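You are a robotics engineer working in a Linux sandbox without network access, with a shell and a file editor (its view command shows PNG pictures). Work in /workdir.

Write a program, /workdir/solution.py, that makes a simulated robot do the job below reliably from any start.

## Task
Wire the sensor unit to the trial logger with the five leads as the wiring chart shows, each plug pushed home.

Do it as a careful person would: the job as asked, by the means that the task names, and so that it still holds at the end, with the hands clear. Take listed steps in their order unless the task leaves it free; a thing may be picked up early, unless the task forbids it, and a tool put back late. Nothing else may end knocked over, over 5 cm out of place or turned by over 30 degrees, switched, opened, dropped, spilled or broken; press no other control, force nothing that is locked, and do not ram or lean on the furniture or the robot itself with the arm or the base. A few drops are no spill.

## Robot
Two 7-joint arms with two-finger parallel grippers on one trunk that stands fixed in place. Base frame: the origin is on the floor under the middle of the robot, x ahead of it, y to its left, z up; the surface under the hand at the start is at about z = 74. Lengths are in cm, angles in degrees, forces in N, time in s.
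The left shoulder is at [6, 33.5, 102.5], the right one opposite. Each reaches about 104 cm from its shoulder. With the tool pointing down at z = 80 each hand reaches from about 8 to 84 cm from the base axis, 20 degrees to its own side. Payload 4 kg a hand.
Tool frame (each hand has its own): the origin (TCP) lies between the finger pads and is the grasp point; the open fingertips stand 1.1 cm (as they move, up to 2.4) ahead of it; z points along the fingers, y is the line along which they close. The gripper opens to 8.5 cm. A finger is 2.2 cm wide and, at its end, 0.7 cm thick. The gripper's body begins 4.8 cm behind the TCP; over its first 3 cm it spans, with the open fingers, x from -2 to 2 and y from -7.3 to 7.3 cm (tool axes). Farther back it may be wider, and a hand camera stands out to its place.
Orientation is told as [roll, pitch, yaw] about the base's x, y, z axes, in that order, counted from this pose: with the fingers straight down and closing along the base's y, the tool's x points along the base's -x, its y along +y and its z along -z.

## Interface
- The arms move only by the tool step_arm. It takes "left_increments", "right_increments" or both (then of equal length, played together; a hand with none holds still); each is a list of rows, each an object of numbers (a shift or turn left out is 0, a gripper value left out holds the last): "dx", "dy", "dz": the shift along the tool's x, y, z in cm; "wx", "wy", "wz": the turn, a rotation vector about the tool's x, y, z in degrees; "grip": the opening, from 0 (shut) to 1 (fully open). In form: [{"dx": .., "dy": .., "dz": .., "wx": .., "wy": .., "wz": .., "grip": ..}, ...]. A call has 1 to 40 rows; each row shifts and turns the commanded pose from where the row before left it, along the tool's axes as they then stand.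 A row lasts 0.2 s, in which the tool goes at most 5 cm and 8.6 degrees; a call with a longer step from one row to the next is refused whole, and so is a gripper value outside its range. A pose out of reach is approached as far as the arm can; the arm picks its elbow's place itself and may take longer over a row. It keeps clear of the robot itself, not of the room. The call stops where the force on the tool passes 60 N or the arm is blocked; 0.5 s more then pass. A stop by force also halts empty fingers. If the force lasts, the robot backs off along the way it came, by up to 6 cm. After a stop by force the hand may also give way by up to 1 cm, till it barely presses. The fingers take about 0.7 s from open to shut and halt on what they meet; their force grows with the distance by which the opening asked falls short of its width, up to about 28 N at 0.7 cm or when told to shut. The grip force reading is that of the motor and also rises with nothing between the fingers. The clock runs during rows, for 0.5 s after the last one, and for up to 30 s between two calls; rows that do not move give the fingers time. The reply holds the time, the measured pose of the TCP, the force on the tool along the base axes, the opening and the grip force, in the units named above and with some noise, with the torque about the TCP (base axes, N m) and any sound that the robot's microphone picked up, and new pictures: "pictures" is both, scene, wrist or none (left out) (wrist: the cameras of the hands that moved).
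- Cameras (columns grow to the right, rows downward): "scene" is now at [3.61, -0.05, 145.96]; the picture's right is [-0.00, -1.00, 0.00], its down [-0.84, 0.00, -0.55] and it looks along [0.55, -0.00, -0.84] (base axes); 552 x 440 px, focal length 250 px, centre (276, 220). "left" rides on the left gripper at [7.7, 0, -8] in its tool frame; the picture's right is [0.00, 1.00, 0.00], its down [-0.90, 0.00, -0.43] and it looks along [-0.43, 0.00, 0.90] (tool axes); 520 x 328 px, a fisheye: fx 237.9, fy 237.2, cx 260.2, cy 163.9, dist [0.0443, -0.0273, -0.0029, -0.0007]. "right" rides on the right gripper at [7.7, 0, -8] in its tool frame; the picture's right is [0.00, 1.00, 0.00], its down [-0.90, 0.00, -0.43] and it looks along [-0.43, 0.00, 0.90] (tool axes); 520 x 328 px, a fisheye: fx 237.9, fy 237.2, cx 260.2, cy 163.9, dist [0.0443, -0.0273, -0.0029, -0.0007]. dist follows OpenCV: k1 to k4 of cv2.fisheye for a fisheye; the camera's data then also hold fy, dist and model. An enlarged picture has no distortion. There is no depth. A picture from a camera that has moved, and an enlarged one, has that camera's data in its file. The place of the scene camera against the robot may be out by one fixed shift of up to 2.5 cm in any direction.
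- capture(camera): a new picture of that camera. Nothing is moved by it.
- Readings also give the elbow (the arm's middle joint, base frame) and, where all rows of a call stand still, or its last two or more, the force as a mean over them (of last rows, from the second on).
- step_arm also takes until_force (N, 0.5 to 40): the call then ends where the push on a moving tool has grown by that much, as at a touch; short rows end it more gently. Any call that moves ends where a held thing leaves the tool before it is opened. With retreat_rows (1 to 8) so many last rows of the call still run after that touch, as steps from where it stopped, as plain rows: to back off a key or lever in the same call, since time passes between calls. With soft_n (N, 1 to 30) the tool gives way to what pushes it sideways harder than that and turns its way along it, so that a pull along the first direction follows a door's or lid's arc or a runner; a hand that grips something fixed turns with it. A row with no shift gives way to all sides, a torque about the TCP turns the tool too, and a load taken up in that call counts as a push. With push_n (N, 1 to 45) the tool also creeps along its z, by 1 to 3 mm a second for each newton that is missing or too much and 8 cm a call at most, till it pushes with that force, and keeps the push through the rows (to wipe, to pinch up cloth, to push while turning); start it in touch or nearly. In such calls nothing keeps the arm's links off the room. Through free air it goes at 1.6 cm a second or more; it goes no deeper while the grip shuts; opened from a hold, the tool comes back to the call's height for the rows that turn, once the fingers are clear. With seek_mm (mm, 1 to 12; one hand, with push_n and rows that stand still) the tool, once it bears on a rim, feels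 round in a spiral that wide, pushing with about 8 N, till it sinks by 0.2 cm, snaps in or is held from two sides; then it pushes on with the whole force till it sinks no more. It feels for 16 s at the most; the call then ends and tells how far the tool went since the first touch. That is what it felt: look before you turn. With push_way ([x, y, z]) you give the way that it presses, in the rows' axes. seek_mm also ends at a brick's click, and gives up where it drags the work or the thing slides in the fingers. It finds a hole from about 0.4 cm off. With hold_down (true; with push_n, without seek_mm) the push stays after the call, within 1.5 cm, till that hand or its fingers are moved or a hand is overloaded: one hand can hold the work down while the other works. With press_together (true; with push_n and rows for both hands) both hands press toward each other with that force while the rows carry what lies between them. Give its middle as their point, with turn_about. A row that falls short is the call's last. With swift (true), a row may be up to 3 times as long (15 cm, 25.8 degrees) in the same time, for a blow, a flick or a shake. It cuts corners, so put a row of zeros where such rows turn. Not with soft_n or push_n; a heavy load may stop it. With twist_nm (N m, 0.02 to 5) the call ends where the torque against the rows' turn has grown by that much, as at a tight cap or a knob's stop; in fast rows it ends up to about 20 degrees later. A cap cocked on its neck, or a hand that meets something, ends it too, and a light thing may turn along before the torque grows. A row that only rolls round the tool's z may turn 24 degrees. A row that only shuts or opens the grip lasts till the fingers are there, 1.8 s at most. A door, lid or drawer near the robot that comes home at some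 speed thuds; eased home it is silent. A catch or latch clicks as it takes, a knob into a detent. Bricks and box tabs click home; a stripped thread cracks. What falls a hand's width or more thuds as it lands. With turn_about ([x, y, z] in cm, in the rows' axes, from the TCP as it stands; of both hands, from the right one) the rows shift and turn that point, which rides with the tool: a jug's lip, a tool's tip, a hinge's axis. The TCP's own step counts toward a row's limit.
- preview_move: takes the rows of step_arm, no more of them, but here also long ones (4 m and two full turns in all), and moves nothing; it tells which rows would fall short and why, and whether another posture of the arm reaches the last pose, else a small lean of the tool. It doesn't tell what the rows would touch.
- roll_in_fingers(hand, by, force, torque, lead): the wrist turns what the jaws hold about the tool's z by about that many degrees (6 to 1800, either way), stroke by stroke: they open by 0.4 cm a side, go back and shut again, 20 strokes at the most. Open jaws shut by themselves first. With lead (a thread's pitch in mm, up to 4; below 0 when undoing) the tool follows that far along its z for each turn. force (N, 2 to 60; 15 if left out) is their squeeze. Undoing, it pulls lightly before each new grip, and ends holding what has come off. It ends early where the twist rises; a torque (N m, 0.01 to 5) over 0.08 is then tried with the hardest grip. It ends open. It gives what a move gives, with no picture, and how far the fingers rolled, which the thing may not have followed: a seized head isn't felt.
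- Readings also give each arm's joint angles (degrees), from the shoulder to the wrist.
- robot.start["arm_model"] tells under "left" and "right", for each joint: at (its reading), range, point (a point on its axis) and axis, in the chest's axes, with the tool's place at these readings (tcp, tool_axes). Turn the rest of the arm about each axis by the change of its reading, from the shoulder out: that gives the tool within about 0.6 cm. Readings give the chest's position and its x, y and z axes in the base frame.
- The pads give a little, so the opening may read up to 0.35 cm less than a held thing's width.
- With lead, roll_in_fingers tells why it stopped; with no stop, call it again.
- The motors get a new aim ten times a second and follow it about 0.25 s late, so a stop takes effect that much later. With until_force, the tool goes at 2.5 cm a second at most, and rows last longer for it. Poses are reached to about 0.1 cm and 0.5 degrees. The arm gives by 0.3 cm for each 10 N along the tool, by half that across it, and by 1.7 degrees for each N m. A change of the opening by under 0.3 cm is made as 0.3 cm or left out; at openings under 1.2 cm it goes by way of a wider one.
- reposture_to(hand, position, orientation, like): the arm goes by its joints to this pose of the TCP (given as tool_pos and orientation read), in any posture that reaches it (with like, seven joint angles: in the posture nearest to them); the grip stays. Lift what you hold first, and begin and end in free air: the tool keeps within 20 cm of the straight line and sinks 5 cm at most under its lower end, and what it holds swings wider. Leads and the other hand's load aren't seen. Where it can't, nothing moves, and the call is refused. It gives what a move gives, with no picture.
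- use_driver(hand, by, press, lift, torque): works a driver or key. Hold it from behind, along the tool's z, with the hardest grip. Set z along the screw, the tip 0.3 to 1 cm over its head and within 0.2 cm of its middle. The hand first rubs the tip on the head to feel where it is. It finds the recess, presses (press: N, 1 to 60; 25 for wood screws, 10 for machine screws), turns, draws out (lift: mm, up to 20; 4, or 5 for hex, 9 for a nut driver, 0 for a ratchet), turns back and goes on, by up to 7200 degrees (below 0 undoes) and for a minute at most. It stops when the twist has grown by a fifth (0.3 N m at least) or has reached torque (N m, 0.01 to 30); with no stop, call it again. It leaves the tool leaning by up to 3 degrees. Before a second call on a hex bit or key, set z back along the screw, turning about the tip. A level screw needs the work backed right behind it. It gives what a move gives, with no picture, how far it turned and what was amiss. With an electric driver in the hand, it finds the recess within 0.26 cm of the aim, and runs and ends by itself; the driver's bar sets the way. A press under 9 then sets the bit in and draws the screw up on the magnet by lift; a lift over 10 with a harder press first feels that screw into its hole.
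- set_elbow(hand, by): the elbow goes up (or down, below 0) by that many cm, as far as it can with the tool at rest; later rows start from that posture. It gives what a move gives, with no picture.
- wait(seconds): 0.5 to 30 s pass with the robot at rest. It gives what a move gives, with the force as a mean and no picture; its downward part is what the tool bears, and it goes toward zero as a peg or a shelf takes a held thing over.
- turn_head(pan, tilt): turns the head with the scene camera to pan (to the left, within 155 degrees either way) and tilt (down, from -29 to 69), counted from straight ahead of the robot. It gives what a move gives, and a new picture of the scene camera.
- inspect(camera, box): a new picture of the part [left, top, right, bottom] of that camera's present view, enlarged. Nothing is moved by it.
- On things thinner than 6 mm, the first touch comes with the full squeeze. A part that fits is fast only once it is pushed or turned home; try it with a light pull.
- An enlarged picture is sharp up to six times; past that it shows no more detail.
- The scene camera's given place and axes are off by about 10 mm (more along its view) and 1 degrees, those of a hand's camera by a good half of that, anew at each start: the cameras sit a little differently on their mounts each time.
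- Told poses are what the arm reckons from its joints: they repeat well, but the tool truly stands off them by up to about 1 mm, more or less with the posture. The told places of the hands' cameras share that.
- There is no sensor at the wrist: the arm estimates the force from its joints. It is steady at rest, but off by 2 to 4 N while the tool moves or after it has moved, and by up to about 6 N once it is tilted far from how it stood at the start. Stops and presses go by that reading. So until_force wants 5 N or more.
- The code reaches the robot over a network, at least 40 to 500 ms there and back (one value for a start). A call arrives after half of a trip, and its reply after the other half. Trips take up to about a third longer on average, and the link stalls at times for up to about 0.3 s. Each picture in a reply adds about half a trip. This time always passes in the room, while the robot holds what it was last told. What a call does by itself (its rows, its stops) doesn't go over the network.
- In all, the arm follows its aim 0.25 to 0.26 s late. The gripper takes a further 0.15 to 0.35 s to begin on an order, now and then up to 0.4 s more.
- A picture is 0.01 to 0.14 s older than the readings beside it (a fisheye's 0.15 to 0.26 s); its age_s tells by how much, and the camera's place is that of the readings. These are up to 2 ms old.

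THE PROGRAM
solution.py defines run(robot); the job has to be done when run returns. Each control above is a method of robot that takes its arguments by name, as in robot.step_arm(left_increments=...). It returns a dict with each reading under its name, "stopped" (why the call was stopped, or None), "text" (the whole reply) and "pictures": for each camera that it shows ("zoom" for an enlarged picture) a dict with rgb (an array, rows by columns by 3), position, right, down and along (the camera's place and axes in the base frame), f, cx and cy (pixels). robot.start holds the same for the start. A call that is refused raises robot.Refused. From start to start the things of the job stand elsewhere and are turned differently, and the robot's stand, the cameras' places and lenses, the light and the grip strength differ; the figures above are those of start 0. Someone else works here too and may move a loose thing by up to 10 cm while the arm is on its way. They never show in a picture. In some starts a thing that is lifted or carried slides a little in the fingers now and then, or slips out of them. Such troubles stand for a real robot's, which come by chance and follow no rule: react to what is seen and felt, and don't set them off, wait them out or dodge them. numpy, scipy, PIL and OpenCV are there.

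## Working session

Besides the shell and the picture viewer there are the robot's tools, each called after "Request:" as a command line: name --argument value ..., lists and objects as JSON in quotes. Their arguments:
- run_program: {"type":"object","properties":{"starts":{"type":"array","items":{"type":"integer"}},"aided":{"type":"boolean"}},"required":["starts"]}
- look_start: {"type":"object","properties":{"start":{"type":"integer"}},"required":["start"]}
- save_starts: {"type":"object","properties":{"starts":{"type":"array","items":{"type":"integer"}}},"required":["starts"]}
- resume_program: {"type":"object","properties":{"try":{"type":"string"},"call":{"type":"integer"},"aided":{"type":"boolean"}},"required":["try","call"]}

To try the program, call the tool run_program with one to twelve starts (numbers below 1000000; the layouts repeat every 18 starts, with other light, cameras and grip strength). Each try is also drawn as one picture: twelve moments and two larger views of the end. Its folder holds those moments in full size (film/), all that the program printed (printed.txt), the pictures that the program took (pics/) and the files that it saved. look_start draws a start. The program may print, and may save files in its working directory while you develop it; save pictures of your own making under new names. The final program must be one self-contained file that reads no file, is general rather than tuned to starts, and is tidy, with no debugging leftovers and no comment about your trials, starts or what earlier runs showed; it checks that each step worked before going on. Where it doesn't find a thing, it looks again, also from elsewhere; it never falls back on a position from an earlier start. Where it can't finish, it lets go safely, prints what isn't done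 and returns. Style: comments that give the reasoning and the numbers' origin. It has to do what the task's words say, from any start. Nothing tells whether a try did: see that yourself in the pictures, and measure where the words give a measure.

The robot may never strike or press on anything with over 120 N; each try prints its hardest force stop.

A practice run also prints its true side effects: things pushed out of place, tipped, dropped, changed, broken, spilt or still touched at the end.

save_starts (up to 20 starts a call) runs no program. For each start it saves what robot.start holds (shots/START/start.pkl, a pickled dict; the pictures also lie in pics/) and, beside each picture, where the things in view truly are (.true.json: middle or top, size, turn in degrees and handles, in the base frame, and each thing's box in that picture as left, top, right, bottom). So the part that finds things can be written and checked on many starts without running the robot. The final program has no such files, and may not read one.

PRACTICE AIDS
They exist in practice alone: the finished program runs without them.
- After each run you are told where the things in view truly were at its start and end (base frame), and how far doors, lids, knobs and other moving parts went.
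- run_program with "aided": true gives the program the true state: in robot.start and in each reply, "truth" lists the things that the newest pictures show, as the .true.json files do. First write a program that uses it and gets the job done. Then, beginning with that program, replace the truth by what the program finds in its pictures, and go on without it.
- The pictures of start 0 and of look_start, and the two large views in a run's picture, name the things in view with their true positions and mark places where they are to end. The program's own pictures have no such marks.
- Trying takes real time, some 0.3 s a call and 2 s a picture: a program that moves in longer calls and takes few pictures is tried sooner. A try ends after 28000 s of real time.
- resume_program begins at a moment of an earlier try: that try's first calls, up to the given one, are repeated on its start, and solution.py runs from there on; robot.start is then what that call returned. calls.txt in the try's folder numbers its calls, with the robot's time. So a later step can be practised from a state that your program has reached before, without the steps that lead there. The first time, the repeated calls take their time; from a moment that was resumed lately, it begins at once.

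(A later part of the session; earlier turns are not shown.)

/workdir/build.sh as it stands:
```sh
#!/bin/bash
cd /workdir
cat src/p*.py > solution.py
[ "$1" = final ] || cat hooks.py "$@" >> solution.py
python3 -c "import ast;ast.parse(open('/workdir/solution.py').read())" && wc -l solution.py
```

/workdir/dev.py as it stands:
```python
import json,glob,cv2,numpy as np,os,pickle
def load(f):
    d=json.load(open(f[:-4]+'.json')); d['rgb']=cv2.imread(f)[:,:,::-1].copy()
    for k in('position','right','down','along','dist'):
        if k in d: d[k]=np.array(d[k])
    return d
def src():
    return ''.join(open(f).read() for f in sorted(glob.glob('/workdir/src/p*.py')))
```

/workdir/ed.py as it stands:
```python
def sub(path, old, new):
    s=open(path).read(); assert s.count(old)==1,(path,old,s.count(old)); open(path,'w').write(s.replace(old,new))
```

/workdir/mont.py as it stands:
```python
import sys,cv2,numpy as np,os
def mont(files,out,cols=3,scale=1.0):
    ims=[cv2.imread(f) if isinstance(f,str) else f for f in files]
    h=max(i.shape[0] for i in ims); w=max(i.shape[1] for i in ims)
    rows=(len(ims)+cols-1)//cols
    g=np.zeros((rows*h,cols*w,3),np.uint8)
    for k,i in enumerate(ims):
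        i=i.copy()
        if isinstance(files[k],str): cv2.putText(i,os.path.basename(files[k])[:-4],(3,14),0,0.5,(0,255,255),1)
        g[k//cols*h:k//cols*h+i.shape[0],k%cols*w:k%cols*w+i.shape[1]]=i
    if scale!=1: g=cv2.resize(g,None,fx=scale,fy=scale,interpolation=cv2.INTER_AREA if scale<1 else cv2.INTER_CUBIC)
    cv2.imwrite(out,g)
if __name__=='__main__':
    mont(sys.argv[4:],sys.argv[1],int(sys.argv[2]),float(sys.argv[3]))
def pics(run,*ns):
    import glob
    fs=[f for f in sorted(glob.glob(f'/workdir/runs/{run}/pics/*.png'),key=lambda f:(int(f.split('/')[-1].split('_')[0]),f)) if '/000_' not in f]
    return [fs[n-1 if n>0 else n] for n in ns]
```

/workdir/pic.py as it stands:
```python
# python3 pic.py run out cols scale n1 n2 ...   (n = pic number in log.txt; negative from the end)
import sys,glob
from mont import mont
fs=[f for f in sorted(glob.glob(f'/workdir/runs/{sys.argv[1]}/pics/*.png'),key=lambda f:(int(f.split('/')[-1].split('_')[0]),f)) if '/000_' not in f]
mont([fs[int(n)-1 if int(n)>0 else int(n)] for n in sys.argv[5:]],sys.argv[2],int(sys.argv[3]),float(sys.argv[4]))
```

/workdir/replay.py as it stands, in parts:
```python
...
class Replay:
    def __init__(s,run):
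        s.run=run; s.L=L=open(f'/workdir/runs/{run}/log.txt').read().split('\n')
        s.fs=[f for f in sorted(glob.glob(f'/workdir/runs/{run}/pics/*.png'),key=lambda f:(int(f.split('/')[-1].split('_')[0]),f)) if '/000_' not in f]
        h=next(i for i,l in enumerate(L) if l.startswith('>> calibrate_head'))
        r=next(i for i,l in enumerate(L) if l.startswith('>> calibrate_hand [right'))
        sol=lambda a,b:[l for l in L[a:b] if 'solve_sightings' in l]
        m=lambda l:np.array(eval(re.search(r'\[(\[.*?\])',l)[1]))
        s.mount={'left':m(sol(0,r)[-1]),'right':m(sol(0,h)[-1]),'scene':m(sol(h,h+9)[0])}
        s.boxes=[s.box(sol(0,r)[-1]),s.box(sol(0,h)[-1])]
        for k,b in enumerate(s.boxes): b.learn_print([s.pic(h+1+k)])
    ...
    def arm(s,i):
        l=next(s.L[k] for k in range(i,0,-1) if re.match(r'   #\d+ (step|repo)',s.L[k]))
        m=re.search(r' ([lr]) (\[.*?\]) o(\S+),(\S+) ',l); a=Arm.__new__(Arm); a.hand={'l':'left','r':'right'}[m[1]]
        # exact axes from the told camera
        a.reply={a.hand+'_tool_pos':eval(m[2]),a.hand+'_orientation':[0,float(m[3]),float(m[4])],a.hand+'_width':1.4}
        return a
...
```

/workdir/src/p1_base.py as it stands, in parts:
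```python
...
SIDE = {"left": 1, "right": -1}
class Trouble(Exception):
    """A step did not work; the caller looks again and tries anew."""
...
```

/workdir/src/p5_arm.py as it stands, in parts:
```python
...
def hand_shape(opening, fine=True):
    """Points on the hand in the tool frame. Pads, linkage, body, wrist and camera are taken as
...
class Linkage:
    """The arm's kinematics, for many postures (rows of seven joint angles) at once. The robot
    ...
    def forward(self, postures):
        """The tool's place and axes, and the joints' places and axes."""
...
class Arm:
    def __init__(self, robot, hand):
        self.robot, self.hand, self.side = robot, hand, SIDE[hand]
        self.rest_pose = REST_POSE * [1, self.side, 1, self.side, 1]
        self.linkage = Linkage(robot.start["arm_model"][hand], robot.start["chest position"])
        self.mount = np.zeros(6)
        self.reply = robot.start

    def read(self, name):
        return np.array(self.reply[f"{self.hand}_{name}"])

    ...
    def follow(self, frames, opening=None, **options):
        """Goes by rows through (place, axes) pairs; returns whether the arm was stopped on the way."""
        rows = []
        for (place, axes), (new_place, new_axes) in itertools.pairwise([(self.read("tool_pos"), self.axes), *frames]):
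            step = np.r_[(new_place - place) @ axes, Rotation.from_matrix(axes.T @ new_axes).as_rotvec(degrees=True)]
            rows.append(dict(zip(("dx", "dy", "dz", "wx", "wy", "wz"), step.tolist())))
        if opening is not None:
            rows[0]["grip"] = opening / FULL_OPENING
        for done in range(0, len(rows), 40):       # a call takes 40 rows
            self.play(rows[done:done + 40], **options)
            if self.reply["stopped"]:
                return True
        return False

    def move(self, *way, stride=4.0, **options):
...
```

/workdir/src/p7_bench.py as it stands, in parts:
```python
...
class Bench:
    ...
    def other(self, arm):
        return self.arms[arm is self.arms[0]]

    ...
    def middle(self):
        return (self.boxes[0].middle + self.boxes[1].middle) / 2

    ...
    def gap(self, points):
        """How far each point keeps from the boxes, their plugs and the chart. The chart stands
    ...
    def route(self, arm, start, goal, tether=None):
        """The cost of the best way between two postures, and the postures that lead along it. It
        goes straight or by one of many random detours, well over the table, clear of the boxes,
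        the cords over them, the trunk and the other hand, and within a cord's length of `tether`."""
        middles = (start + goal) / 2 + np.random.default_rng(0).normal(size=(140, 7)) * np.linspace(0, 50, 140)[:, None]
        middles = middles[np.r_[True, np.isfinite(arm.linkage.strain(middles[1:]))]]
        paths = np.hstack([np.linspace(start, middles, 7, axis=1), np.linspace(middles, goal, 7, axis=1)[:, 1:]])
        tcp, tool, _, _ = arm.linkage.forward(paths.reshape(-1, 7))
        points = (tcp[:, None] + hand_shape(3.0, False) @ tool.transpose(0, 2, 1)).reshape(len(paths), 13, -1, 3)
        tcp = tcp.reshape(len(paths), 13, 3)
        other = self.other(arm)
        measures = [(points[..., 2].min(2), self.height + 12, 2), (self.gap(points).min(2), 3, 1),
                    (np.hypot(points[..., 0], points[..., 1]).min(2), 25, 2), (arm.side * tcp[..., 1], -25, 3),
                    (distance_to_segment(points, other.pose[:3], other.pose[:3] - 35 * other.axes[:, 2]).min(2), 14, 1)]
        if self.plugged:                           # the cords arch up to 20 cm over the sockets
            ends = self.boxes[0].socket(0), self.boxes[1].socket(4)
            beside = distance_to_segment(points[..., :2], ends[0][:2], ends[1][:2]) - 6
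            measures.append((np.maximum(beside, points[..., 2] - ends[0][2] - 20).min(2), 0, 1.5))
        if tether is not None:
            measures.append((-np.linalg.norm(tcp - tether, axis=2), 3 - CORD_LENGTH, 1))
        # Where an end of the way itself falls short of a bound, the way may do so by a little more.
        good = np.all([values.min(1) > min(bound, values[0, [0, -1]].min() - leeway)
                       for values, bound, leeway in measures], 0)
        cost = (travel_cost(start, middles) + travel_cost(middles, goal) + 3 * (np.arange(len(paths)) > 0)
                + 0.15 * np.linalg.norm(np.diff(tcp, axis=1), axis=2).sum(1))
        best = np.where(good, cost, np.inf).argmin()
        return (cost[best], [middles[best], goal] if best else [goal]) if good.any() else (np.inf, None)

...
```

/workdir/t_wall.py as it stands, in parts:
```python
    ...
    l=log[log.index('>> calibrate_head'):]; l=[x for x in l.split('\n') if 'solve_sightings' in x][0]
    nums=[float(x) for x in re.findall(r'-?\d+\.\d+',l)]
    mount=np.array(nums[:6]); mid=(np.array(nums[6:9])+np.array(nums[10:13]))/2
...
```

View /workdir/v/a.png

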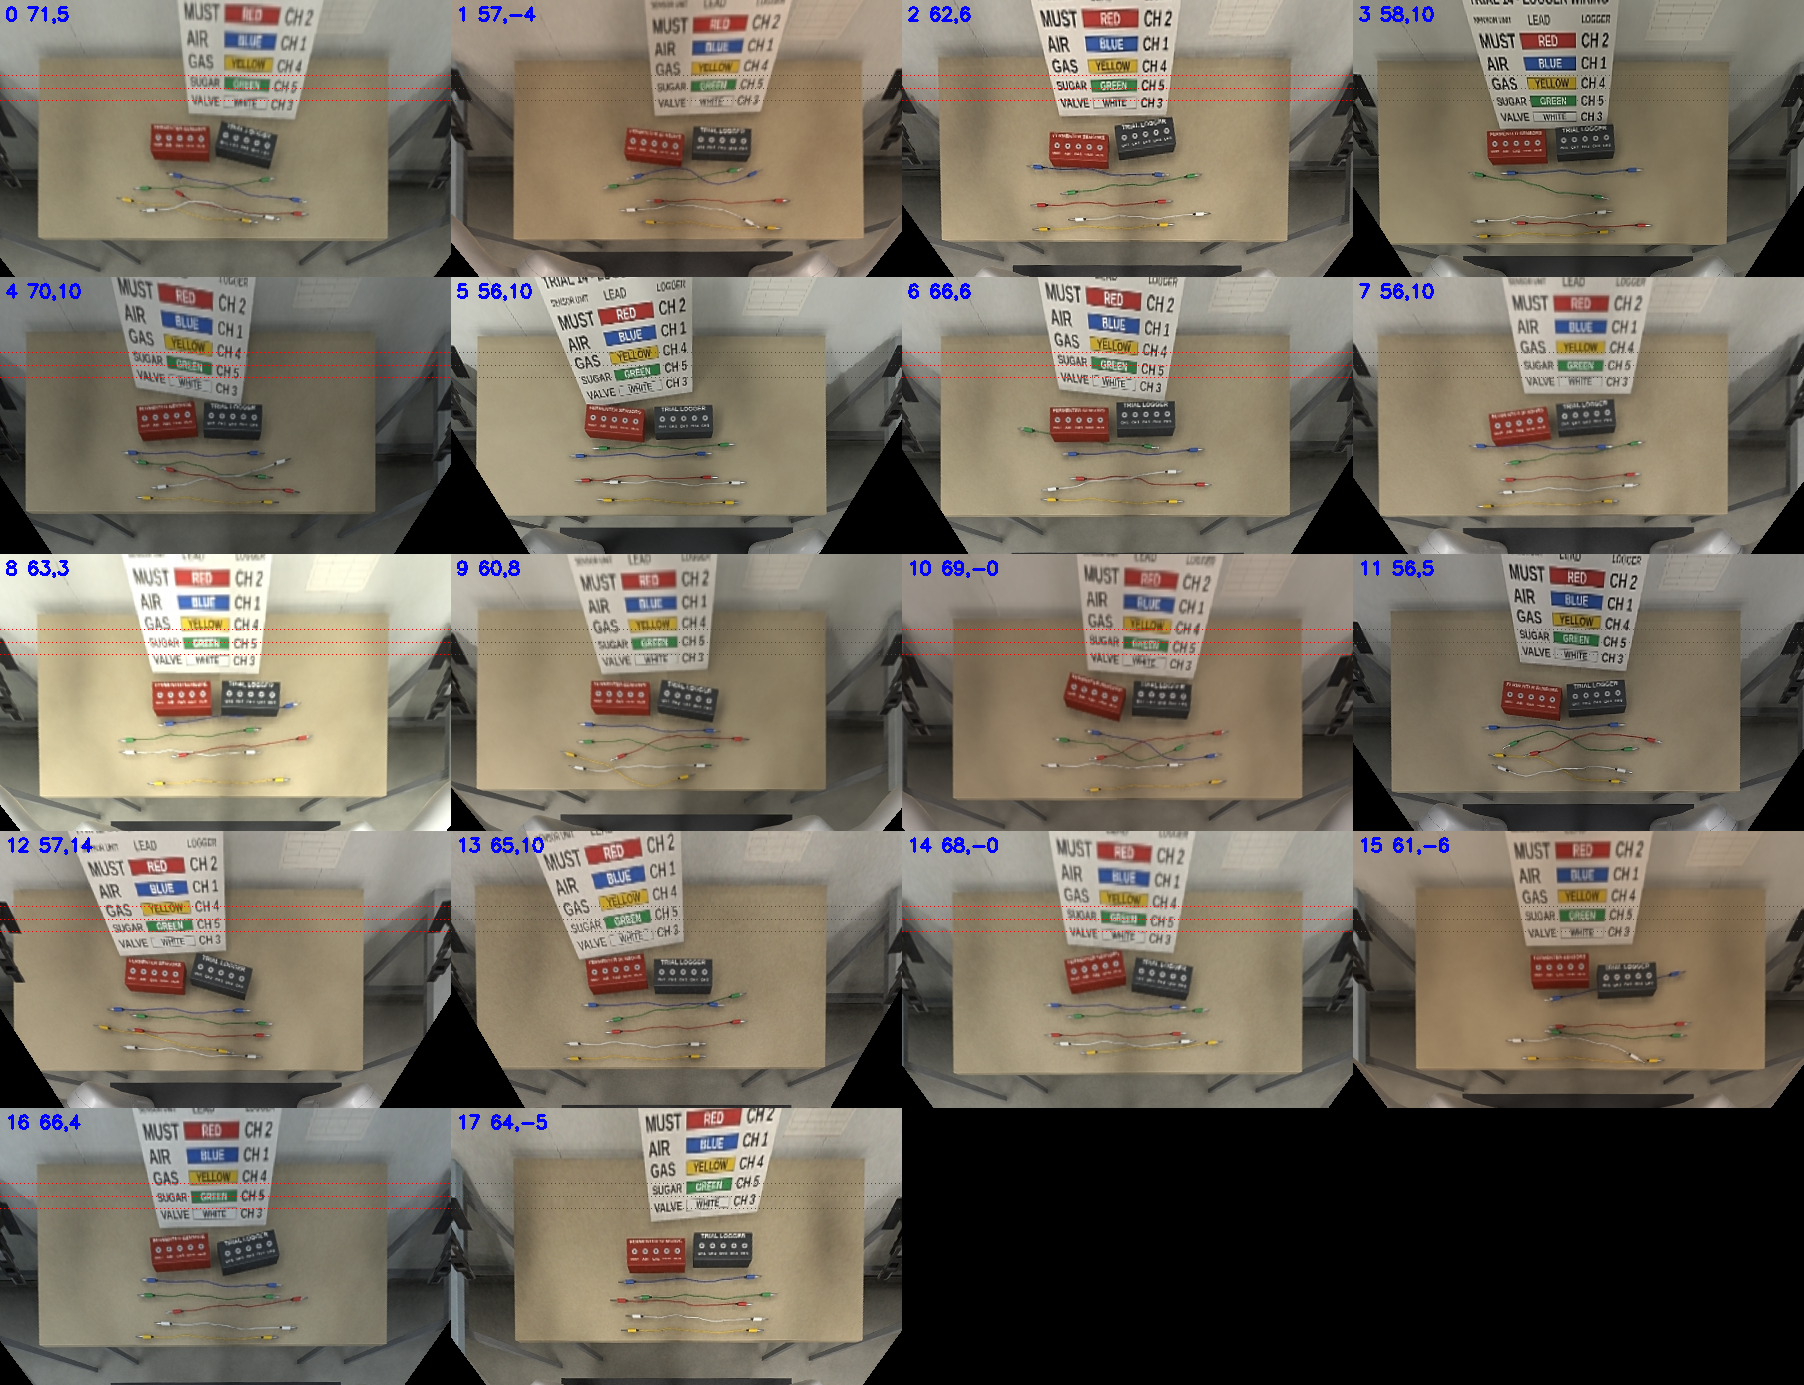

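```bash
cd /workdir; cat > t_sweep.py <<'E'
from replay import *
import pickle,sys,os
s=pickle.load(open('shots/51311/start.pkl','rb'))
K={h[0]:Linkage(s['arm_model'][h],s['chest position']) for h in SIDE}
H=hand_shape(3.0,False)
for d in sorted(sum((glob.glob(f'runs/{r}_*') for r in sys.argv[1:]),[])):
    if not os.path.exists(d+'/log.txt'): continue
    log=open(d+'/log.txt').read()
    l=log[log.index('>> calibrate_head'):]; l=[x for x in l.split('\n') if 'solve_sightings' in x][0]
    nums=[float(x) for x in re.findall(r'-?\d+\.\d+',l)]; mid=(np.array(nums[6:9])+np.array(nums[10:13]))/2
    last={};R=[];dur=0;tp=0
    for m in re.finditer(r'#(\d+) (repo|step) t(\S+) ([lr]) .* q(\[.*?\])',log):
        q=np.array(eval(m[5]),float); h=m[4]
        if h in last and m[2]=='repo':
            tcp,tool,pts,_=K[h].forward(np.linspace(last[h],q,20))
            P=(tcp[:,None]+H@tool.transpose(0,2,1)).reshape(-1,3)
            R.append([P[:,0].max()-mid[0],np.abs(P[:,1]).max(),P[:,2].max(),P[:,0].min(),np.abs(pts[:,3,1]).max(),pts[:,3,0].min()])
        last[h]=q
    R=np.array(R)
    print(d[5:],int(d.split('start')[1])%18,len(R),'x-mid %.0f (>24: %d) |y| %.0f z %.0f xmin %.0f elbow |y| %.0f xmin %.0f'%(R[:,0].max(),(R[:,0]>24).sum(),R[:,1].max(),R[:,2].max(),R[:,3].min(),R[:,4].max(),R[:,5].min()))
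E
python3 t_sweep.py 030 031 034; cat > solution.py <<'E'
def run(robot):
    for pan, tilt in ((0, 5), (75, 25), (-75, 25), (140, 25), (-140, 25), (0, -28)):
        robot.turn_head(pan=pan, tilt=tilt)
E
```

```text
030_start12600 0 140 x-mid 23 (>24: 0) |y| 86 z 153 xmin 22 elbow |y| 63 xmin 5
030_start13556 2 92 x-mid 27 (>24: 3) |y| 86 z 145 xmin 24 elbow |y| 55 xmin 5
030_start14511 3 92 x-mid 26 (>24: 3) |y| 85 z 147 xmin 18 elbow |y| 54 xmin 5
030_start15469 7 100 x-mid 28 (>24: 5) |y| 67 z 151 xmin 18 elbow |y| 63 xmin -2
030_start16428 12 94 x-mid 24 (>24: 1) |y| 73 z 151 xmin 13 elbow |y| 65 xmin -2
030_start17384 14 84 x-mid 26 (>24: 4) |y| 75 z 144 xmin 11 elbow |y| 55 xmin -1
030_start18328 4 72 x-mid 22 (>24: 0) |y| 85 z 145 xmin 26 elbow |y| 53 xmin 5
030_start19284 6 93 x-mid 27 (>24: 3) |y| 86 z 145 xmin 25 elbow |y| 54 xmin 5
030_start20240 8 93 x-mid 26 (>24: 2) |y| 86 z 142 xmin 24 elbow |y| 53 xmin 5
030_start21201 15 96 x-mid 28 (>24: 5) |y| 72 z 144 xmin 23 elbow |y| 57 xmin 6
030_start22141 1 88 x-mid 30 (>24: 10) |y| 87 z 173 xmin 12 elbow |y| 58 xmin -2
030_start23103 9 100 x-mid 35 (>24: 9) |y| 74 z 144 xmin 11 elbow |y| 56 xmin -1
031_start12600 0 88 x-mid 22 (>24: 0) |y| 85 z 144 xmin 25 elbow |y| 54 xmin 5
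031_start16428 12 96 x-mid 24 (>24: 1) |y| 73 z 152 xmin 13 elbow |y| 65 xmin -2
031_start24305 5 108 x-mid 30 (>24: 12) |y| 85 z 173 xmin 19 elbow |y| 62 xmin -2
031_start25210 10 85 x-mid 24 (>24: 0) |y| 87 z 143 xmin 25 elbow |y| 56 xmin 5
031_start26111 11 103 x-mid 31 (>24: 9) |y| 86 z 146 xmin 12 elbow |y| 56 xmin -1
031_start27013 13 87 x-mid 24 (>24: 1) |y| 86 z 145 xmin 22 elbow |y| 54 xmin 5
031_start27916 16 82 x-mid 24 (>24: 1) |y| 68 z 150 xmin 19 elbow |y| 63 xmin -2
031_start28817 17 81 x-mid 25 (>24: 2) |y| 91 z 155 xmin 0 elbow |y| 60 xmin -3
031_start29700 0 85 x-mid 22 (>24: 0) |y| 72 z 143 xmin 26 elbow |y| 56 xmin 6
031_start30618 0 91 x-mid 22 (>24: 0) |y| 64 z 142 xmin 26 elbow |y| 51 xmin 6
031_start31506 6 89 x-mid 23 (>24: 0) |y| 62 z 142 xmin 25 elbow |y| 50 xmin 6
031_start32408 8 96 x-mid 26 (>24: 3) |y| 85 z 147 xmin 24 elbow |y| 54 xmin 5
034_start44103 3 93 x-mid 30 (>24: 5) |y| 85 z 144 xmin 16 elbow |y| 61 xmin 5
034_start51311 11 101 x-mid 32 (>24: 11) |y| 63 z 143 xmin 13 elbow |y| 58 xmin 5
034_start52212 12 91 x-mid 24 (>24: 0) |y| 86 z 146 xmin 12 elbow |y| 64 xmin -1
034_start53113 13 78 x-mid 24 (>24: 0) |y| 86 z 143 xmin 22 elbow |y| 53 xmin 5
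034_start54014 14 92 x-mid 26 (>24: 2) |y| 69 z 151 xmin 26 elbow |y| 61 xmin 5
034_start54915 15 106 x-mid 28 (>24: 5) |y| 74 z 146 xmin 12 elbow |y| 60 xmin -2
034_start55816 16 76 x-mid 25 (>24: 1) |y| 74 z 145 xmin 12 elbow |y| 57 xmin -1
034_start56717 17 86 x-mid 28 (>24: 2) |y| 74 z 148 xmin 11 elbow |y| 57 xmin -1
```

Request:
resume_program --try "032_start44103" --call 8

```text
start 44103: the program ran to its end; ended at 51 s after 6 calls; force stops 0; side effects: none; picture: runs/036_start44103/film.png
truly, at the start (base frame, cm): red lead middle [28.9, -1.2, 74.3]; red plug middle [29.4, 23.7, 74.7], turned 178.0 degrees; red plug middle [28.5, -26.1, 74.7], turned -1.0 degrees; blue lead middle [49.7, 2.6, 74.3]; blue plug middle [49.1, 27.5, 74.7], turned -179.0 degrees; blue plug middle [50.4, -22.3, 74.7], turned 2.0 degrees; yellow lead middle [25.0, 13.7, 74.3]; yellow plug middle [24.1, 38.6, 74.7], turned -178.0 degrees; yellow plug middle [26.0, -11.1, 74.7], turned 3.0 degrees; green lead middle [44.1, 15.7, 74.3]; green plug middle [48.6, 40.2, 74.7], turned 169.0 degrees; green plug middle [39.6, -8.8, 74.7], turned -10.0 degrees; white lead middle [31.9, 14.6, 74.3]; white plug middle [30.1, 39.4, 74.7], turned -176.0 degrees; white plug middle [33.8, -10.2, 74.7], turned 5.0 degrees; sensor unit middle [57.6, 23.2, 76.4], turned -88.0 degrees
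truly, at the end (base frame, cm): red lead middle [28.9, -1.2, 74.3]; red plug middle [29.4, 23.7, 74.7], turned 178.0 degrees; blue lead middle [49.7, 2.6, 74.3]; blue plug middle [49.1, 27.5, 74.7], turned -179.0 degrees; blue plug middle [50.4, -22.3, 74.7], turned 2.0 degrees; yellow lead middle [25.0, 13.7, 74.3]; yellow plug middle [24.1, 38.6, 74.7], turned -178.0 degrees; yellow plug middle [26.0, -11.1, 74.7], turned 3.0 degrees; green lead middle [44.1, 15.7, 74.3]; green plug middle [48.6, 40.2, 74.7], turned 169.0 degrees; green plug middle [39.6, -8.8, 74.7], turned -10.0 degrees; white lead middle [31.9, 14.6, 74.3]; white plug middle [30.1, 39.4, 74.7], turned -176.0 degrees; white plug middle [33.8, -10.2, 74.7], turned 5.0 degrees; sensor unit middle [57.6, 23.2, 76.4], turned -88.0 degrees
```

```bash
cd /workdir; ./build.sh final; python3 - <<'E'
import cv2,glob,numpy as np
fs=sorted(glob.glob('runs/036_start44103/pics/*.png'))[-6:]
ims=[cv2.imread(f) for f in fs]
cv2.imwrite('v/a.png',np.vstack([np.hstack(ims[:3]),np.hstack(ims[3:])]))
E
```

```text
1930 solution.py
```

View /workdir/v/a.png

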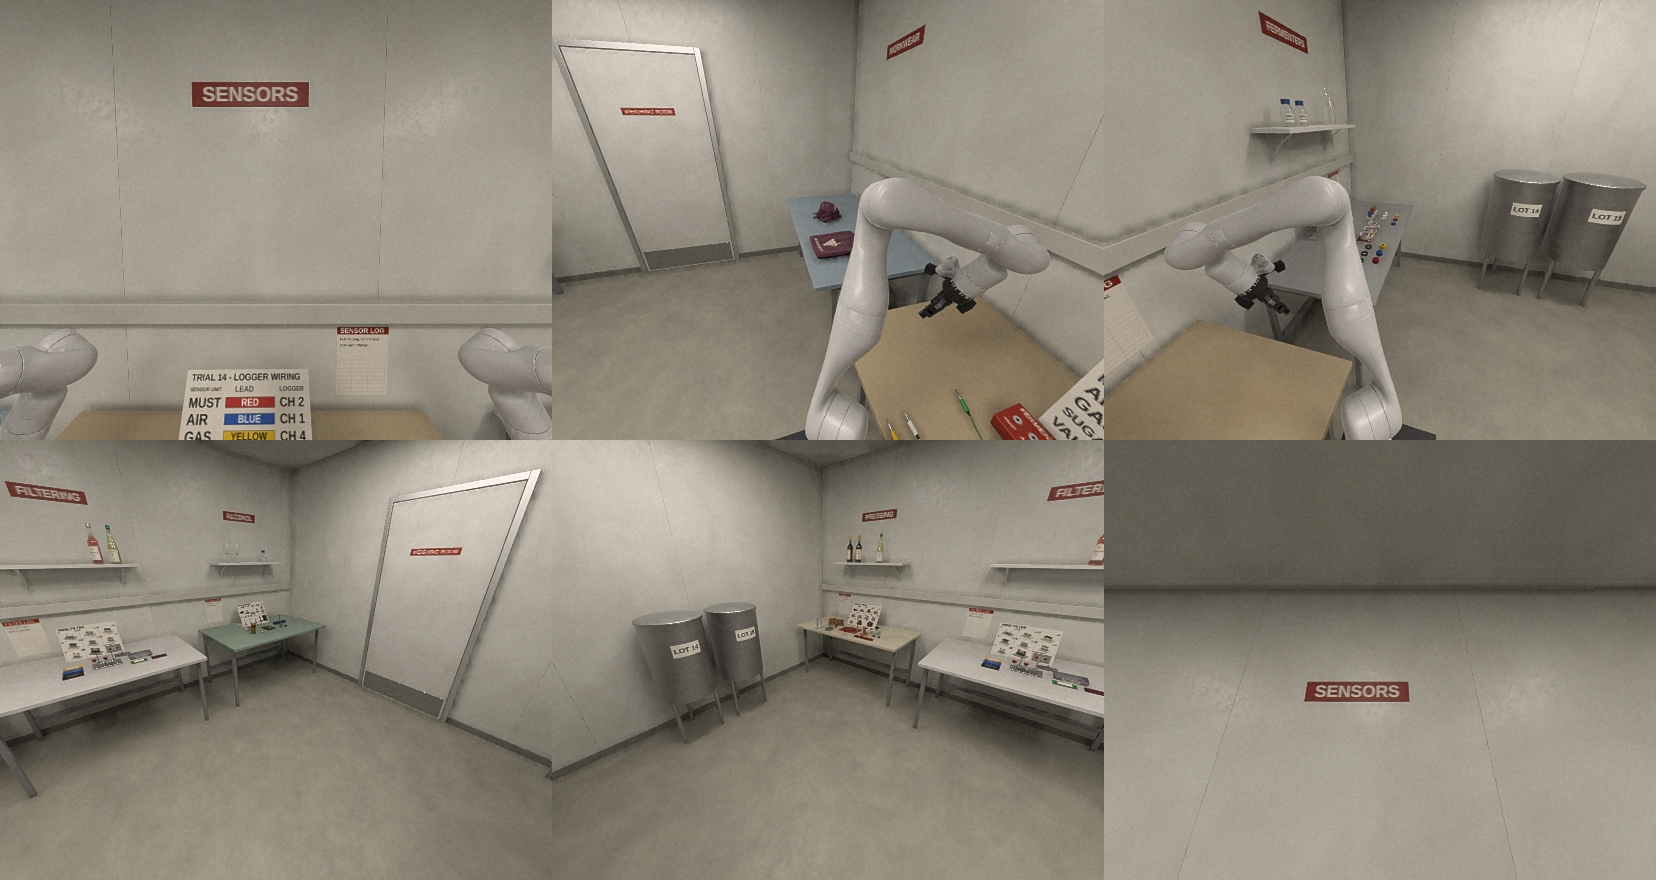

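```bash
cd /workdir; python3 - <<'E'
from ed import sub
sub('src/p7_bench.py','''        goes straight or by one of many random detours, well over the table, clear of the boxes,
        the cords over them, the trunk and the other hand, and within a cord's length of `tether`."""
''','''        goes straight or by one of many random detours, well over the table, clear of the boxes, the
        cords over them, the wall, the trunk and the other hand, and within a cord's length of `tether`."""
''')
sub('src/p7_bench.py','''        other = self.other(arm)
        measures = [(points[..., 2].min(2), self.height + 12, 2), (self.gap(points).min(2), 3, 1),
''','''        other = self.other(arm)
        # A duct on the wall stands out to about 30 cm behind the sockets, which are 55 cm off or more.
        duct = (self.middle[0] if self.boxes else 55) + 30
        measures = [(points[..., 2].min(2), self.height + 12, 2), (self.gap(points).min(2), 3, 1),
                    (duct - points[..., 0].max(2), 6, 1),
''')
E
./build.sh; cat > t_route.py <<'E'
from replay import *
import pickle,sys,os,types
from multiprocessing import Pool
s=pickle.load(open('shots/51311/start.pkl','rb'))
old={}; exec(''.join(open(f).read() for f in sorted(glob.glob('keep/src_030/p*.py'))),old)
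def one(d):
    log=open(d+'/log.txt').read()
    l=log[log.index('>> calibrate_head'):]; l=[x for x in l.split('\n') if 'solve_sightings' in x][0]
    n=[float(x) for x in re.findall(r'-?\d+\.\d+',l)]
    B=[]
    for ns in (globals(),old):
        b=ns['Bench'](types.SimpleNamespace(start=s)); b.boxes=[ns['Box'](n[6:9],n[9]),ns['Box'](n[10:13],n[13])]
        for a in b.arms: a.reply={a.hand+'_tool_pos':a.rest_pose[:3],a.hand+'_orientation':[0,28,-65*a.side]}
        B.append(b)
    last={};pairs=[];cur=None
    for m in re.finditer(r'#(\d+) (repo|step) t(\S+) ([lr]) .* q(\[.*?\])|>> (see_home)',log):
        if m[6]: pairs.append(None); continue
        q=np.array(eval(m[5]),float); h=m[4]
        if h in last and m[2]=='repo':
            if cur is None or cur[0]!=h: cur=[h,last[h],q]; pairs.append(cur)
            cur[2]=q
        else: cur=None
        last[h]=q
    res=[]
    for p in pairs:
        if p is None:
            for b in B: b.plugged={('red',0):True,('red',1):True}
            continue
        if np.abs(p[1]-p[2]).max()<5: continue
        res.append([b.route(b.arms[p[0]=='r'],p[1],p[2])[0] for b in B])
    r=np.array(res); ok=np.isfinite(r[:,1])
    both=ok&np.isfinite(r[:,0])
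    return f"{d[5:]} x{B[0].middle[0]:.0f} n{len(r)} old fails {(~ok).sum()} new fails {(ok&~both).sum()} extra cost {np.round(np.sort((r[:,0]-r[:,1])[both])[-4:]).tolist()}"
ds=[d for d in sorted(sum((glob.glob(f'runs/{r}_*') for r in sys.argv[1:]),[])) if os.path.exists(d+'/log.txt')]
with Pool(4) as p: print('\n'.join(p.map(one,ds)))
E
python3 t_route.py 030 031 034 2>&1 | grep -v Warn
```

```text
2017 solution.py
  return f"{d[5:]} x{B[0].middle[0]:.0f} n{len(r)} old fails {(~ok).sum()} new fails {(ok&~both).sum()} extra cost {np.round(np.sort((r[:,0]-r[:,1])[both])[-4:]).tolist()}"
  return f"{d[5:]} x{B[0].middle[0]:.0f} n{len(r)} old fails {(~ok).sum()} new fails {(ok&~both).sum()} extra cost {np.round(np.sort((r[:,0]-r[:,1])[both])[-4:]).tolist()}"
  return f"{d[5:]} x{B[0].middle[0]:.0f} n{len(r)} old fails {(~ok).sum()} new fails {(ok&~both).sum()} extra cost {np.round(np.sort((r[:,0]-r[:,1])[both])[-4:]).tolist()}"
  return f"{d[5:]} x{B[0].middle[0]:.0f} n{len(r)} old fails {(~ok).sum()} new fails {(ok&~both).sum()} extra cost {np.round(np.sort((r[:,0]-r[:,1])[both])[-4:]).tolist()}"
030_start12600 x71 n49 old fails 0 new fails 0 extra cost [0.0, 0.0, 0.0, 0.0]
030_start13556 x62 n35 old fails 2 new fails 0 extra cost [0.0, 0.0, 1.0, 5.0]
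030_start14511 x58 n36 old fails 0 new fails 0 extra cost [0.0, 0.0, 1.0, 2.0]
030_start15469 x56 n35 old fails 1 new fails 1 extra cost [0.0, 1.0, 1.0, 2.0]
030_start16428 x57 n41 old fails 2 new fails 1 extra cost [0.0, 0.0, 0.0, 0.0]
030_start17384 x68 n33 old fails 0 new fails 0 extra cost [0.0, 0.0, 0.0, 39.0]
030_start18328 x70 n33 old fails 0 new fails 0 extra cost [0.0, 0.0, 0.0, 0.0]
030_start19284 x66 n42 old fails 0 new fails 0 extra cost [0.0, 0.0, 0.0, 5.0]
030_start20240 x63 n37 old fails 0 new fails 0 extra cost [0.0, 1.0, 2.0, 38.0]
030_start21201 x61 n41 old fails 1 new fails 2 extra cost [0.0, 0.0, 0.0, 1.0]
030_start22141 x57 n30 old fails 2 new fails 1 extra cost [0.0, 0.0, 1.0, 2.0]
030_start23103 x60 n37 old fails 1 new fails 1 extra cost [0.0, 1.0, 1.0, 2.0]
031_start12600 x71 n38 old fails 0 new fails 0 extra cost [0.0, 0.0, 0.0, 0.0]
031_start16428 x57 n36 old fails 1 new fails 2 extra cost [0.0, 0.0, 0.0, 0.0]
031_start24305 x56 n33 old fails 7 new fails 1 extra cost [0.0, 0.0, 1.0, 1.0]
031_start25210 x69 n29 old fails 0 new fails 0 extra cost [0.0, 0.0, 0.0, 0.0]
031_start26111 x56 n35 old fails 2 new fails 1 extra cost [1.0, 1.0, 2.0, 2.0]
031_start27013 x65 n37 old fails 1 new fails 0 extra cost [0.0, 0.0, 0.0, 0.0]
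031_start27916 x66 n32 old fails 1 new fails 0 extra cost [0.0, 0.0, 0.0, 4.0]
031_start28817 x64 n38 old fails 0 new fails 0 extra cost [0.0, 0.0, 0.0, 0.0]
031_start29700 x71 n34 old fails 0 new fails 0 extra cost [0.0, 0.0, 0.0, 0.0]
031_start30618 x71 n37 old fails 0 new fails 0 extra cost [0.0, 0.0, 0.0, 0.0]
031_start31506 x66 n42 old fails 0 new fails 0 extra cost [0.0, 0.0, 0.0, 0.0]
031_start32408 x63 n39 old fails 0 new fails 0 extra cost [1.0, 1.0, 1.0, 5.0]
034_start44103 x58 n32 old fails 2 new fails 0 extra cost [1.0, 1.0, 2.0, 4.0]
034_start51311 x56 n37 old fails 2 new fails 1 extra cost [1.0, 1.0, 1.0, 2.0]
034_start52212 x57 n33 old fails 2 new fails 1 extra cost [0.0, 0.0, 0.0, 1.0]
034_start53113 x65 n33 old fails 1 new fails 0 extra cost [0.0, 0.0, 0.0, 0.0]
034_start54014 x68 n35 old fails 0 new fails 0 extra cost [0.0, 0.0, 0.0, 0.0]
034_start54915 x61 n43 old fails 5 new fails 0 extra cost [0.0, 1.0, 1.0, 6.0]
034_start55816 x66 n30 old fails 0 new fails 0 extra cost [0.0, 0.0, 4.0, 37.0]
034_start56717 x64 n37 old fails 2 new fails 0 extra cost [0.0, 0.0, 0.0, 0.0]
```

```bash
cd /workdir; cp src/p7_bench.py /tmp/p7.bak; for N in 400 1000; do sed "s/size=(140, 7)) \* np.linspace(0, 50, 140)/size=($N, 7)) * np.linspace(0, 50, $N)/" /tmp/p7.bak > src/p7_bench.py; ( time python3 t_route.py 030 031 034 2>&1 | awk '/^0/{a+=$6;b+=$9; if($9>0) s=s" "$1} END{print a,b,s}' ) 2>&1 | grep -v "^$\|sys"; done; cp /tmp/p7.bak src/p7_bench.py; nproc
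```

```text
35 0 
real	2m3.945s
user	3m46.171s
35 0 
real	4m49.798s
user	8m28.648s
2
```

```bash
cd /workdir; tail -qn1 runs/034*/log.txt; sed -i "s/size=(140, 7)) \* np.linspace(0, 50, 140)/size=(400, 7)) * np.linspace(0, 50, 400)/" src/p7_bench.py; ./build.sh; awk 'length>120' src/*.py; grep -n "B1\|blue" runs/034_start51311/log.txt | tail -30 | cut -c1-200; awk '/>> plug_in/{n++} n>=9' runs/034_start51311/log.txt | grep -v "solve_sight\|fit_plug\|refine\|follow_box" | cut -c1-190 | tail -130
```

```text
real 878.7135829925537 cpu 103.506076191
real 885.4974796772003 cpu 93.918838505
real 790.0742325782776 cpu 114.593328096
real 762.641298532486 cpu 94.093071589
real 784.5401692390442 cpu 94.251341157
real 910.8850247859955 cpu 112.96804232
real 803.8087005615234 cpu 87.855081518
real 814.8760073184967 cpu 103.564142893
2017 solution.py
725:  = sight_plug <blue [38.65, -12.72, 74.74] az-99.2 el-0.0>
733:  = fit_plug [<blue [38.69, -12.71, 78.77] az-98.9 el-0.2> 0.91]
734:  = fit_plug [<blue [38.69, -12.73, 78.69] az-98.9 el0.5> 0.91]
735:  = measure_hold <blue [-0.17, 0.02, 2.62] az-0.3 el50.3>
739:>> enter_socket [right <blue [-0.17, 0.02, 2.62] az-0.3 el50.3> 1 -175.18]
748:  = fit_plug [<blue [55.66, 1.09, 85.03] az-105.0 el-88.8> 0.92]
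749:  = fit_plug [<blue [55.74, 1.1, 85.01] az-129.3 el-88.5> 0.91]
750:  = measure_hold <blue [-0.26, -0.01, 2.5] az-1.6 el50.0>
763:>> see_home [right blue 1 -175.18 False]
765:  = fit_plug [<blue [55.72, 1.05, 80.84] az165.0 el-89.7> 0.98]
782:  = fit_plug [<blue [55.72, 1.09, 80.5] az-135.9 el-89.5> 1.00]
784:>> leave_socket [right <blue [-0.17, 0.02, 2.62] az-0.3 el50.3> 1 [-175.18 7 20]]
795:  = sight_lead L(0 blue {0:<blue [36.86, 33.94, 74.77] az130.0 el0.0>} None)
796:  = options blue laying_anew0:38 plugging0:7 crowd [0.00]
797:>> plug_in [<blue [36.86, 33.94, 74.77] az130.0 el0.0> 0 [131.96 right <blue [-0.16, 0.0, 2.62] az0.0 el50.0> [33,69,-39,47,-16,63,90]v [44,64,-63,46,74,91,90]v [-186.60 7 20]]]
798:>> take [right [33,69,-39,47,-16,63,90]v <blue [-0.16, 0.0, 2.62] az0.0 el50.0> <blue [36.86, 33.94, 74.77] az130.0 el0.0>]
805:  = fit_plug [<blue [37.37, 33.84, 74.74] az130.5 el-0.8> 0.86]
806:  = sight_plug <blue [37.37, 33.84, 74.74] az130.5 el-0.0>
814:  = fit_plug [<blue [37.4, 33.81, 78.77] az129.1 el-0.2> 0.97]
815:  = fit_plug [<blue [37.39, 33.83, 78.69] az129.1 el0.6> 0.98]
816:  = measure_hold <blue [-0.17, -0.01, 2.62] az2.0 el50.3>
820:>> enter_socket [right <blue [-0.17, -0.01, 2.62] az2.0 el50.3> 0 -186.60]
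829:  = fit_plug [<blue [55.87, 21.44, 84.96] az91.1 el-88.9> 0.94]
830:  = fit_plug [<blue [55.98, 21.43, 84.93] az131.3 el-88.4> 0.93]
831:  = measure_hold <blue [-0.18, -0.06, 2.61] az1.9 el49.9>
844:>> see_home [right blue 0 -186.60 True]
846:  = fit_plug [<blue [56.01, 21.54, 80.45] az-150.5 el-89.3> 1.00]
848:>> leave_socket [right <blue [-0.17, -0.01, 2.62] az2.0 el50.3> 0 [-186.60 7 20]]
983:  = fit_plug [<blue [55.86, 21.97, 80.38] az-141.8 el-89.8> 1.00]
994:  = fit_plug [<blue [55.69, 1.39, 80.53] az-39.7 el-89.8> 1.00]
   #481 step t753.2 r [54.19,21.7,83.88] o-40.0,-6.5 F[1.0,0.3,-0.9] w1.41/31.3 q[46,68,-46,60,88,76,73] [S:ose now lies on the row's line, as far along as the tool got] | stopped in row 8 (
  = enter_socket 1.49
>> push [right 1.51 -186.60]
   #482 step t754.4 r [54.11,21.83,82.26] o-41.6,-7.0 F[0.6,-2.8,17.1] w1.41/31.3 q[47,69,-44,60,89,75,70] heard: snap
   #483 step t755.1 r [54.12,21.85,82.27] o-41.1,-6.6 F[2.8,0.8,9.8] w1.41/31.8 q[47,70,-45,59,88,76,71] 
   #484 step t755.9 r [54.13,21.85,82.28] o-40.9,-6.5 F[2.5,1.3,6.3] w1.41/32.3 q[47,70,-45,59,88,76,72] 
   #485 step t757.4 r [54.13,21.85,82.3] o-40.9,-6.5 F[-0.8,0.2,2.1] w2.29/0.1 q[47,70,-44,59,88,76,72] 
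   #486 step t758.8 r [50.68,22.18,85.57] o-40.0,-6.3 F[1.4,-1.3,-0.3] w2.29/0.1 q[49,66,-46,61,85,79,71] 
  = push True
>> see_home [right blue 0 -186.60 True]
   #488 inspect right pic110
  = measure_rise -0.04
>> leave_socket [right <blue [-0.17, -0.01, 2.62] az2.0 el50.3> 0 [-186.60 7 20]]
   #489 step t761.2 r [47.18,22.46,93.42] o-19.7,-6.1 F[-0.4,-0.2,0.9] w2.29/0.2 q[44,62,-58,46,68,88,91] 
>> rest [right]
   #490 repo t768.0 r [68.8,-18.86,128.44] o60.3,140.4 F[0.9,-0.9,0.6] w2.29/0.0 q[-58,38,-86,96,-52,4,62] 
   #491 repo t770.3 r [66.69,-37.75,122.26] o36.9,113.9 F[0.8,0.5,2.0] w2.29/0.0 q[-78,30,-89,106,-78,-9,56] 
   REFUSED reposture_to it found no way there; nothing moved
   #492 repo t773.0 r [61.52,-55.16,108.09] o23.0,82.2 F[-0.1,-1.2,2.0] w2.29/0.0 q[-62,28,-68,100,-108,-46,53] 
   #493 repo t775.8 r [42.0,-54.02,102.04] o28.0,64.9 F[-0.6,-2.2,0.5] w2.29/0.1 q[-44,27,-50,93,-135,-87,50] 
>> look []
   #494 inspect scene pic111
   #495 inspect scene pic112
   #496 inspect scene pic113
>> recheck []
   #497 inspect scene pic114
  = measure_rise -0.04
  = measure_rise -0.07
  = measure_rise -0.06
  = measure_rise None
>> revisit [red 0]
>> reach_socket [red 0]
   #498 step t780.2 l [41.96,53.99,102.0] o27.7,-64.8 F[-0.6,-0.4,2.3] w2.16/0.0 q[-44,27,-49,93,-136,-87,50] 
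   #499 repo t786.9 l [47.97,26.55,93.5] o-10.1,-6.8 F[0.2,0.0,0.7] w2.16/0.0 q[-38,66,-106,109,-109,-92,-68] 
>> sight_box [left 0]
   #501 capture left pic115
  = sight_box .
  = reach_socket [left <red [-0.37, 0.0, 2.51] az0.0 el60.0> [-186.88 7 20]]
   #502 step t789.6 l [52.1,26.99,86.65] o-29.9,-7.1 F[1.6,1.0,0.8] w2.16/0.0 q[-41,72,-97,128,-78,-81,-84] 
>> see_home [left red 0 -186.88 False]
   #504 inspect left pic116
  = measure_rise 0.10
   #505 step t791.7 l [56.02,26.35,84.98] o-29.8,-6.8 F[1.1,2.0,-0.5] w2.16/0.1 q[-39,76,-94,122,-75,-79,-80] 
   #506 step t792.8 l [56.01,26.23,85.01] o-30.0,-6.9 F[0.6,-0.8,1.0] w0.61/30.1 q[-39,76,-94,122,-75,-79,-80] 
>> push [left 1.40 -186.88]
   #507 step t794.5 l [55.95,26.09,84.41] o-32.2,-7.6 F[0.2,-1.0,49.7] w0.76/6.3 q[-38,77,-93,124,-70,-79,-82] 
   #508 step t795.3 l [56.05,26.13,84.44] o-29.9,-7.0 F[-1.8,-2.1,9.3] w0.76/6.0 q[-39,76,-93,122,-74,-79,-80] 
   #509 step t796.0 l [56.07,26.15,84.46] o-29.8,-6.9 F[-1.1,-2.3,3.4] w0.76/6.5 q[-39,76,-93,122,-74,-79,-80] 
   #510 step t797.6 l [56.06,26.14,84.46] o-29.8,-6.9 F[0.8,0.1,-0.7] w2.21/0.0 q[-39,76,-93,122,-74,-79,-80] 
   #511 step t799.0 l [53.72,26.75,88.64] o-29.7,-7.4 F[1.6,1.3,-1.2] w2.21/0.1 q[-40,71,-98,123,-81,-81,-80] 
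  = push False
   #513 inspect left pic117
  = measure_rise 0.17
>> rake [left [56.22,26.44,78.79] -186.88 1.20 -1.50]
   #514 step t801.2 l [54.79,26.64,85.33] o-29.7,-6.6 F[0.7,0.7,1.4] w2.21/0.0 q[-40,75,-94,123,-76,-80,-81] 
   #515 step t803.4 l [54.87,26.58,81.4] o-29.7,-7.1 F[2.1,0.2,-0.2] w2.21/0.1 q[-39,79,-90,125,-69,-79,-83] 
   #516 step t805.1 l [57.52,26.31,81.44] o-29.6,-6.8 F[-0.7,-0.2,0.1] w2.21/0.6 q[-38,80,-90,120,-70,-78,-80] 
   #517 step t806.5 l [57.49,26.26,85.46] o-29.6,-6.7 F[1.6,2.4,-3.7] w2.21/0.0 q[-38,75,-94,118,-76,-79,-77] 
   #518 step t807.4 l [55.99,26.57,85.05] o-30.2,-7.3 F[1.6,-1.1,-0.3] w2.21/0.0 q[-39,75,-94,122,-74,-79,-80] 
   #519 step t808.6 l [55.91,26.26,85.05] o-30.2,-7.4 F[0.0,-3.5,-0.5] w0.61/5.5 q[-39,75,-94,122,-75,-78,-80] 
>> push [left 1.47 -186.88]
   #520 step t809.7 l [55.85,26.15,84.38] o-32.5,-7.3 F[-1.7,-1.3,47.7] w0.76/9.8 q[-39,76,-92,124,-70,-79,-83] 
   #521 step t810.5 l [55.95,26.18,84.44] o-30.4,-7.3 F[-1.2,-3.8,11.6] w0.76/9.0 q[-39,76,-93,122,-73,-79,-80] 
   #522 step t811.2 l [55.98,26.2,84.46] o-29.9,-7.3 F[-2.3,-5.8,3.2] w0.76/9.3 q[-39,76,-93,122,-74,-79,-80] 
   #523 step t812.8 l [55.97,26.18,84.47] o-29.9,-7.2 F[0.7,-0.6,0.4] w2.16/0.2 q[-39,76,-93,122,-74,-78,-80] 
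   #524 step t814.2 l [53.65,26.77,88.67] o-29.8,-7.0 F[1.7,0.0,-1.6] w2.21/0.0 q[-41,71,-99,124,-81,-80,-80] 
  = push False
   #526 inspect left pic118
  = measure_rise 0.12
>> leave_socket [left <red [-0.37, 0.0, 2.51] az0.0 el60.0> 0 [-186.88 7 20]]
   #527 step t817.0 l [47.62,27.54,93.44] o-10.3,-6.9 F[2.7,-0.6,-1.5] w2.21/0.0 q[-40,65,-105,110,-109,-91,-67] 
  = recheck True
>> rest [left]
   #528 repo t823.6 l [41.99,54.0,101.97] o27.9,-65.1 F[1.9,-0.2,0.9] w2.21/0.1 q[-44,27,-49,94,-136,-86,50] 
>> look []
   #529 inspect scene pic119
   #530 inspect scene pic120
   #531 inspect scene pic121
>> recheck []
   #532 inspect scene pic122
  = measure_rise None
>> revisit [white 0]
>> reach_socket [white 0]
   #533 step t827.7 r [42.0,-54.02,102.01] o28.0,64.9 F[-1.0,-1.6,-0.5] w2.29/0.1 q[-44,27,-50,93,-135,-87,50] 
   #534 repo t832.4 r [45.4,-10.1,97.1] o-5.4,46.3 F[0.4,-2.1,0.3] w2.29/0.1 q[-13,43,-80,96,-130,-76,-29] 
   #535 repo t836.7 r [45.79,11.5,93.34] o-19.8,-6.2 F[1.0,-2.5,0.4] w2.29/0.0 q[28,52,-61,76,-115,-80,-99] 
>> sight_box [right 0]
   #537 capture right pic123
  = sight_box .
  = reach_socket [right <white [-0.16, 0.0, 2.62] az0.0 el50.0> [-186.11 7 20]]
   #538 step t839.3 r [49.57,10.18,86.17] o-39.9,-5.9 F[0.1,-3.2,2.2] w2.29/0.0 q[36,55,-48,91,-93,-73,-123] 
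>> see_home [right white 0 -186.11 False]
   #540 inspect right pic124
  = measure_rise 0.15
   #541 step t841.7 r [53.97,9.66,84.89] o-39.9,-6.6 F[0.0,-1.1,1.4] w2.29/0.1 q[33,57,-46,87,-91,-70,-119] 
   #542 step t843.1 r [53.92,9.71,84.91] o-39.9,-6.6 F[-1.4,0.5,1.4] w0.63/2.4 q[33,57,-46,87,-91,-70,-119] 
>> push [right 1.45 -186.11]
   #543 step t844.3 r [53.88,9.85,84.45] o-42.0,-7.1 F[-6.4,-8.7,41.9] w0.76/6.7 q[34,58,-45,88,-88,-71,-122] 
   #544 step t845.0 r [53.95,9.85,84.48] o-40.8,-6.2 F[-4.0,-2.7,16.7] w0.76/6.1 q[34,58,-45,87,-90,-70,-120] 
   #545 step t845.8 r [53.98,9.82,84.5] o-40.2,-6.0 F[-3.4,-1.0,6.8] w0.76/5.9 q[33,58,-46,87,-90,-70,-119] 
   #546 step t847.5 r [53.98,9.8,84.51] o-40.1,-6.0 F[-1.0,-1.5,0.3] w2.21/0.0 q[33,58,-46,87,-91,-70,-119] 
   #547 step t848.9 r [50.91,10.16,88.09] o-40.1,-6.0 F[-0.8,-0.7,-0.1] w2.21/0.1 q[35,53,-47,88,-95,-73,-119] 
  = push False
   #549 inspect right pic125
  = measure_rise 0.05
>> leave_socket [right <white [-0.16, 0.0, 2.62] az0.0 el50.0> 0 [-186.11 7 20]]
   #550 step t851.4 r [45.8,10.53,93.36] o-20.0,-6.3 F[-0.5,-1.0,0.6] w2.21/0.0 q[27,50,-60,78,-116,-78,-100] 
  = recheck True
>> rest [right]
   #551 repo t855.6 r [45.54,-10.81,96.73] o-5.7,43.7 F[0.4,0.0,0.4] w2.21/0.0 q[-15,45,-82,97,-129,-76,-32] 
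   #552 repo t860.4 r [41.99,-54.01,102.07] o27.9,64.9 F[-1.3,-1.0,-0.6] w2.21/0.1 q[-44,28,-50,93,-135,-87,50] 
>> look []
   #553 inspect scene pic126
   #554 inspect scene pic127
   #555 inspect scene pic128
>> recheck []
   #556 inspect scene pic129
  = measure_rise 0.01
  = measure_rise -0.05
  = measure_rise -0.07
  = measure_rise 0.00
  = measure_rise -0.02
   #557 inspect scene pic130
  = measure_rise 0.10
  = measure_rise 0.16
  = measure_rise 0.20
  = measure_rise 0.10
  = measure_rise 0.04
  = recheck False
real 885.4974796772003 cpu 93.918838505
```

```bash
cd /workdir; python3 - <<'E'
from ed import sub
sub('src/p5_arm.py','''        self.mount = np.zeros(6)
        self.reply = robot.start
''','''        self.mount = np.zeros(6)
        self.reply = robot.start
        self.stops = []                            # where a swing met something; later ones keep away
''')
sub('src/p5_arm.py','''                if self.reply["stopped"]:
                    raise Trouble(f"the {self.hand} arm was stopped on its way")
''','''                if self.reply["stopped"]:
                    self.stops.append(self.read("tool_pos"))
                    raise Trouble(f"the {self.hand} arm was stopped on its way")
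''')
sub('src/p7_bench.py','''        if self.plugged:                           # the cords arch''','''        measures += [(np.linalg.norm(tcp - place, axis=2), 12, 1) for place in arm.stops]
        if self.plugged:                           # the cords arch''')
E
./build.sh; awk 'length>120' src/*.py; python3 -c "
print([18*k+l for k,l in zip(range(3200,4400,53),(1,3,5,7,9,11,12,15,2,8,6,3))])"; python3 pic.py 032_start47707 v/a.png 2 1.5 -2 -1; python3 pic.py 034_start44103 v/b.png 2 1.5 -2 -1;  python3 pic.py 034_start56717 v/c.png 2 1.5 -2 -1; python3 -c "
import cv2,numpy as np
cv2.imwrite('v/a.png',np.vstack([cv2.imread('v/%s.png'%c) for c in 'abc']))"
```

```text
2020 solution.py
[57601, 58557, 59513, 60469, 61425, 62381, 63336, 64293, 65234, 66194, 67146, 68097]
```

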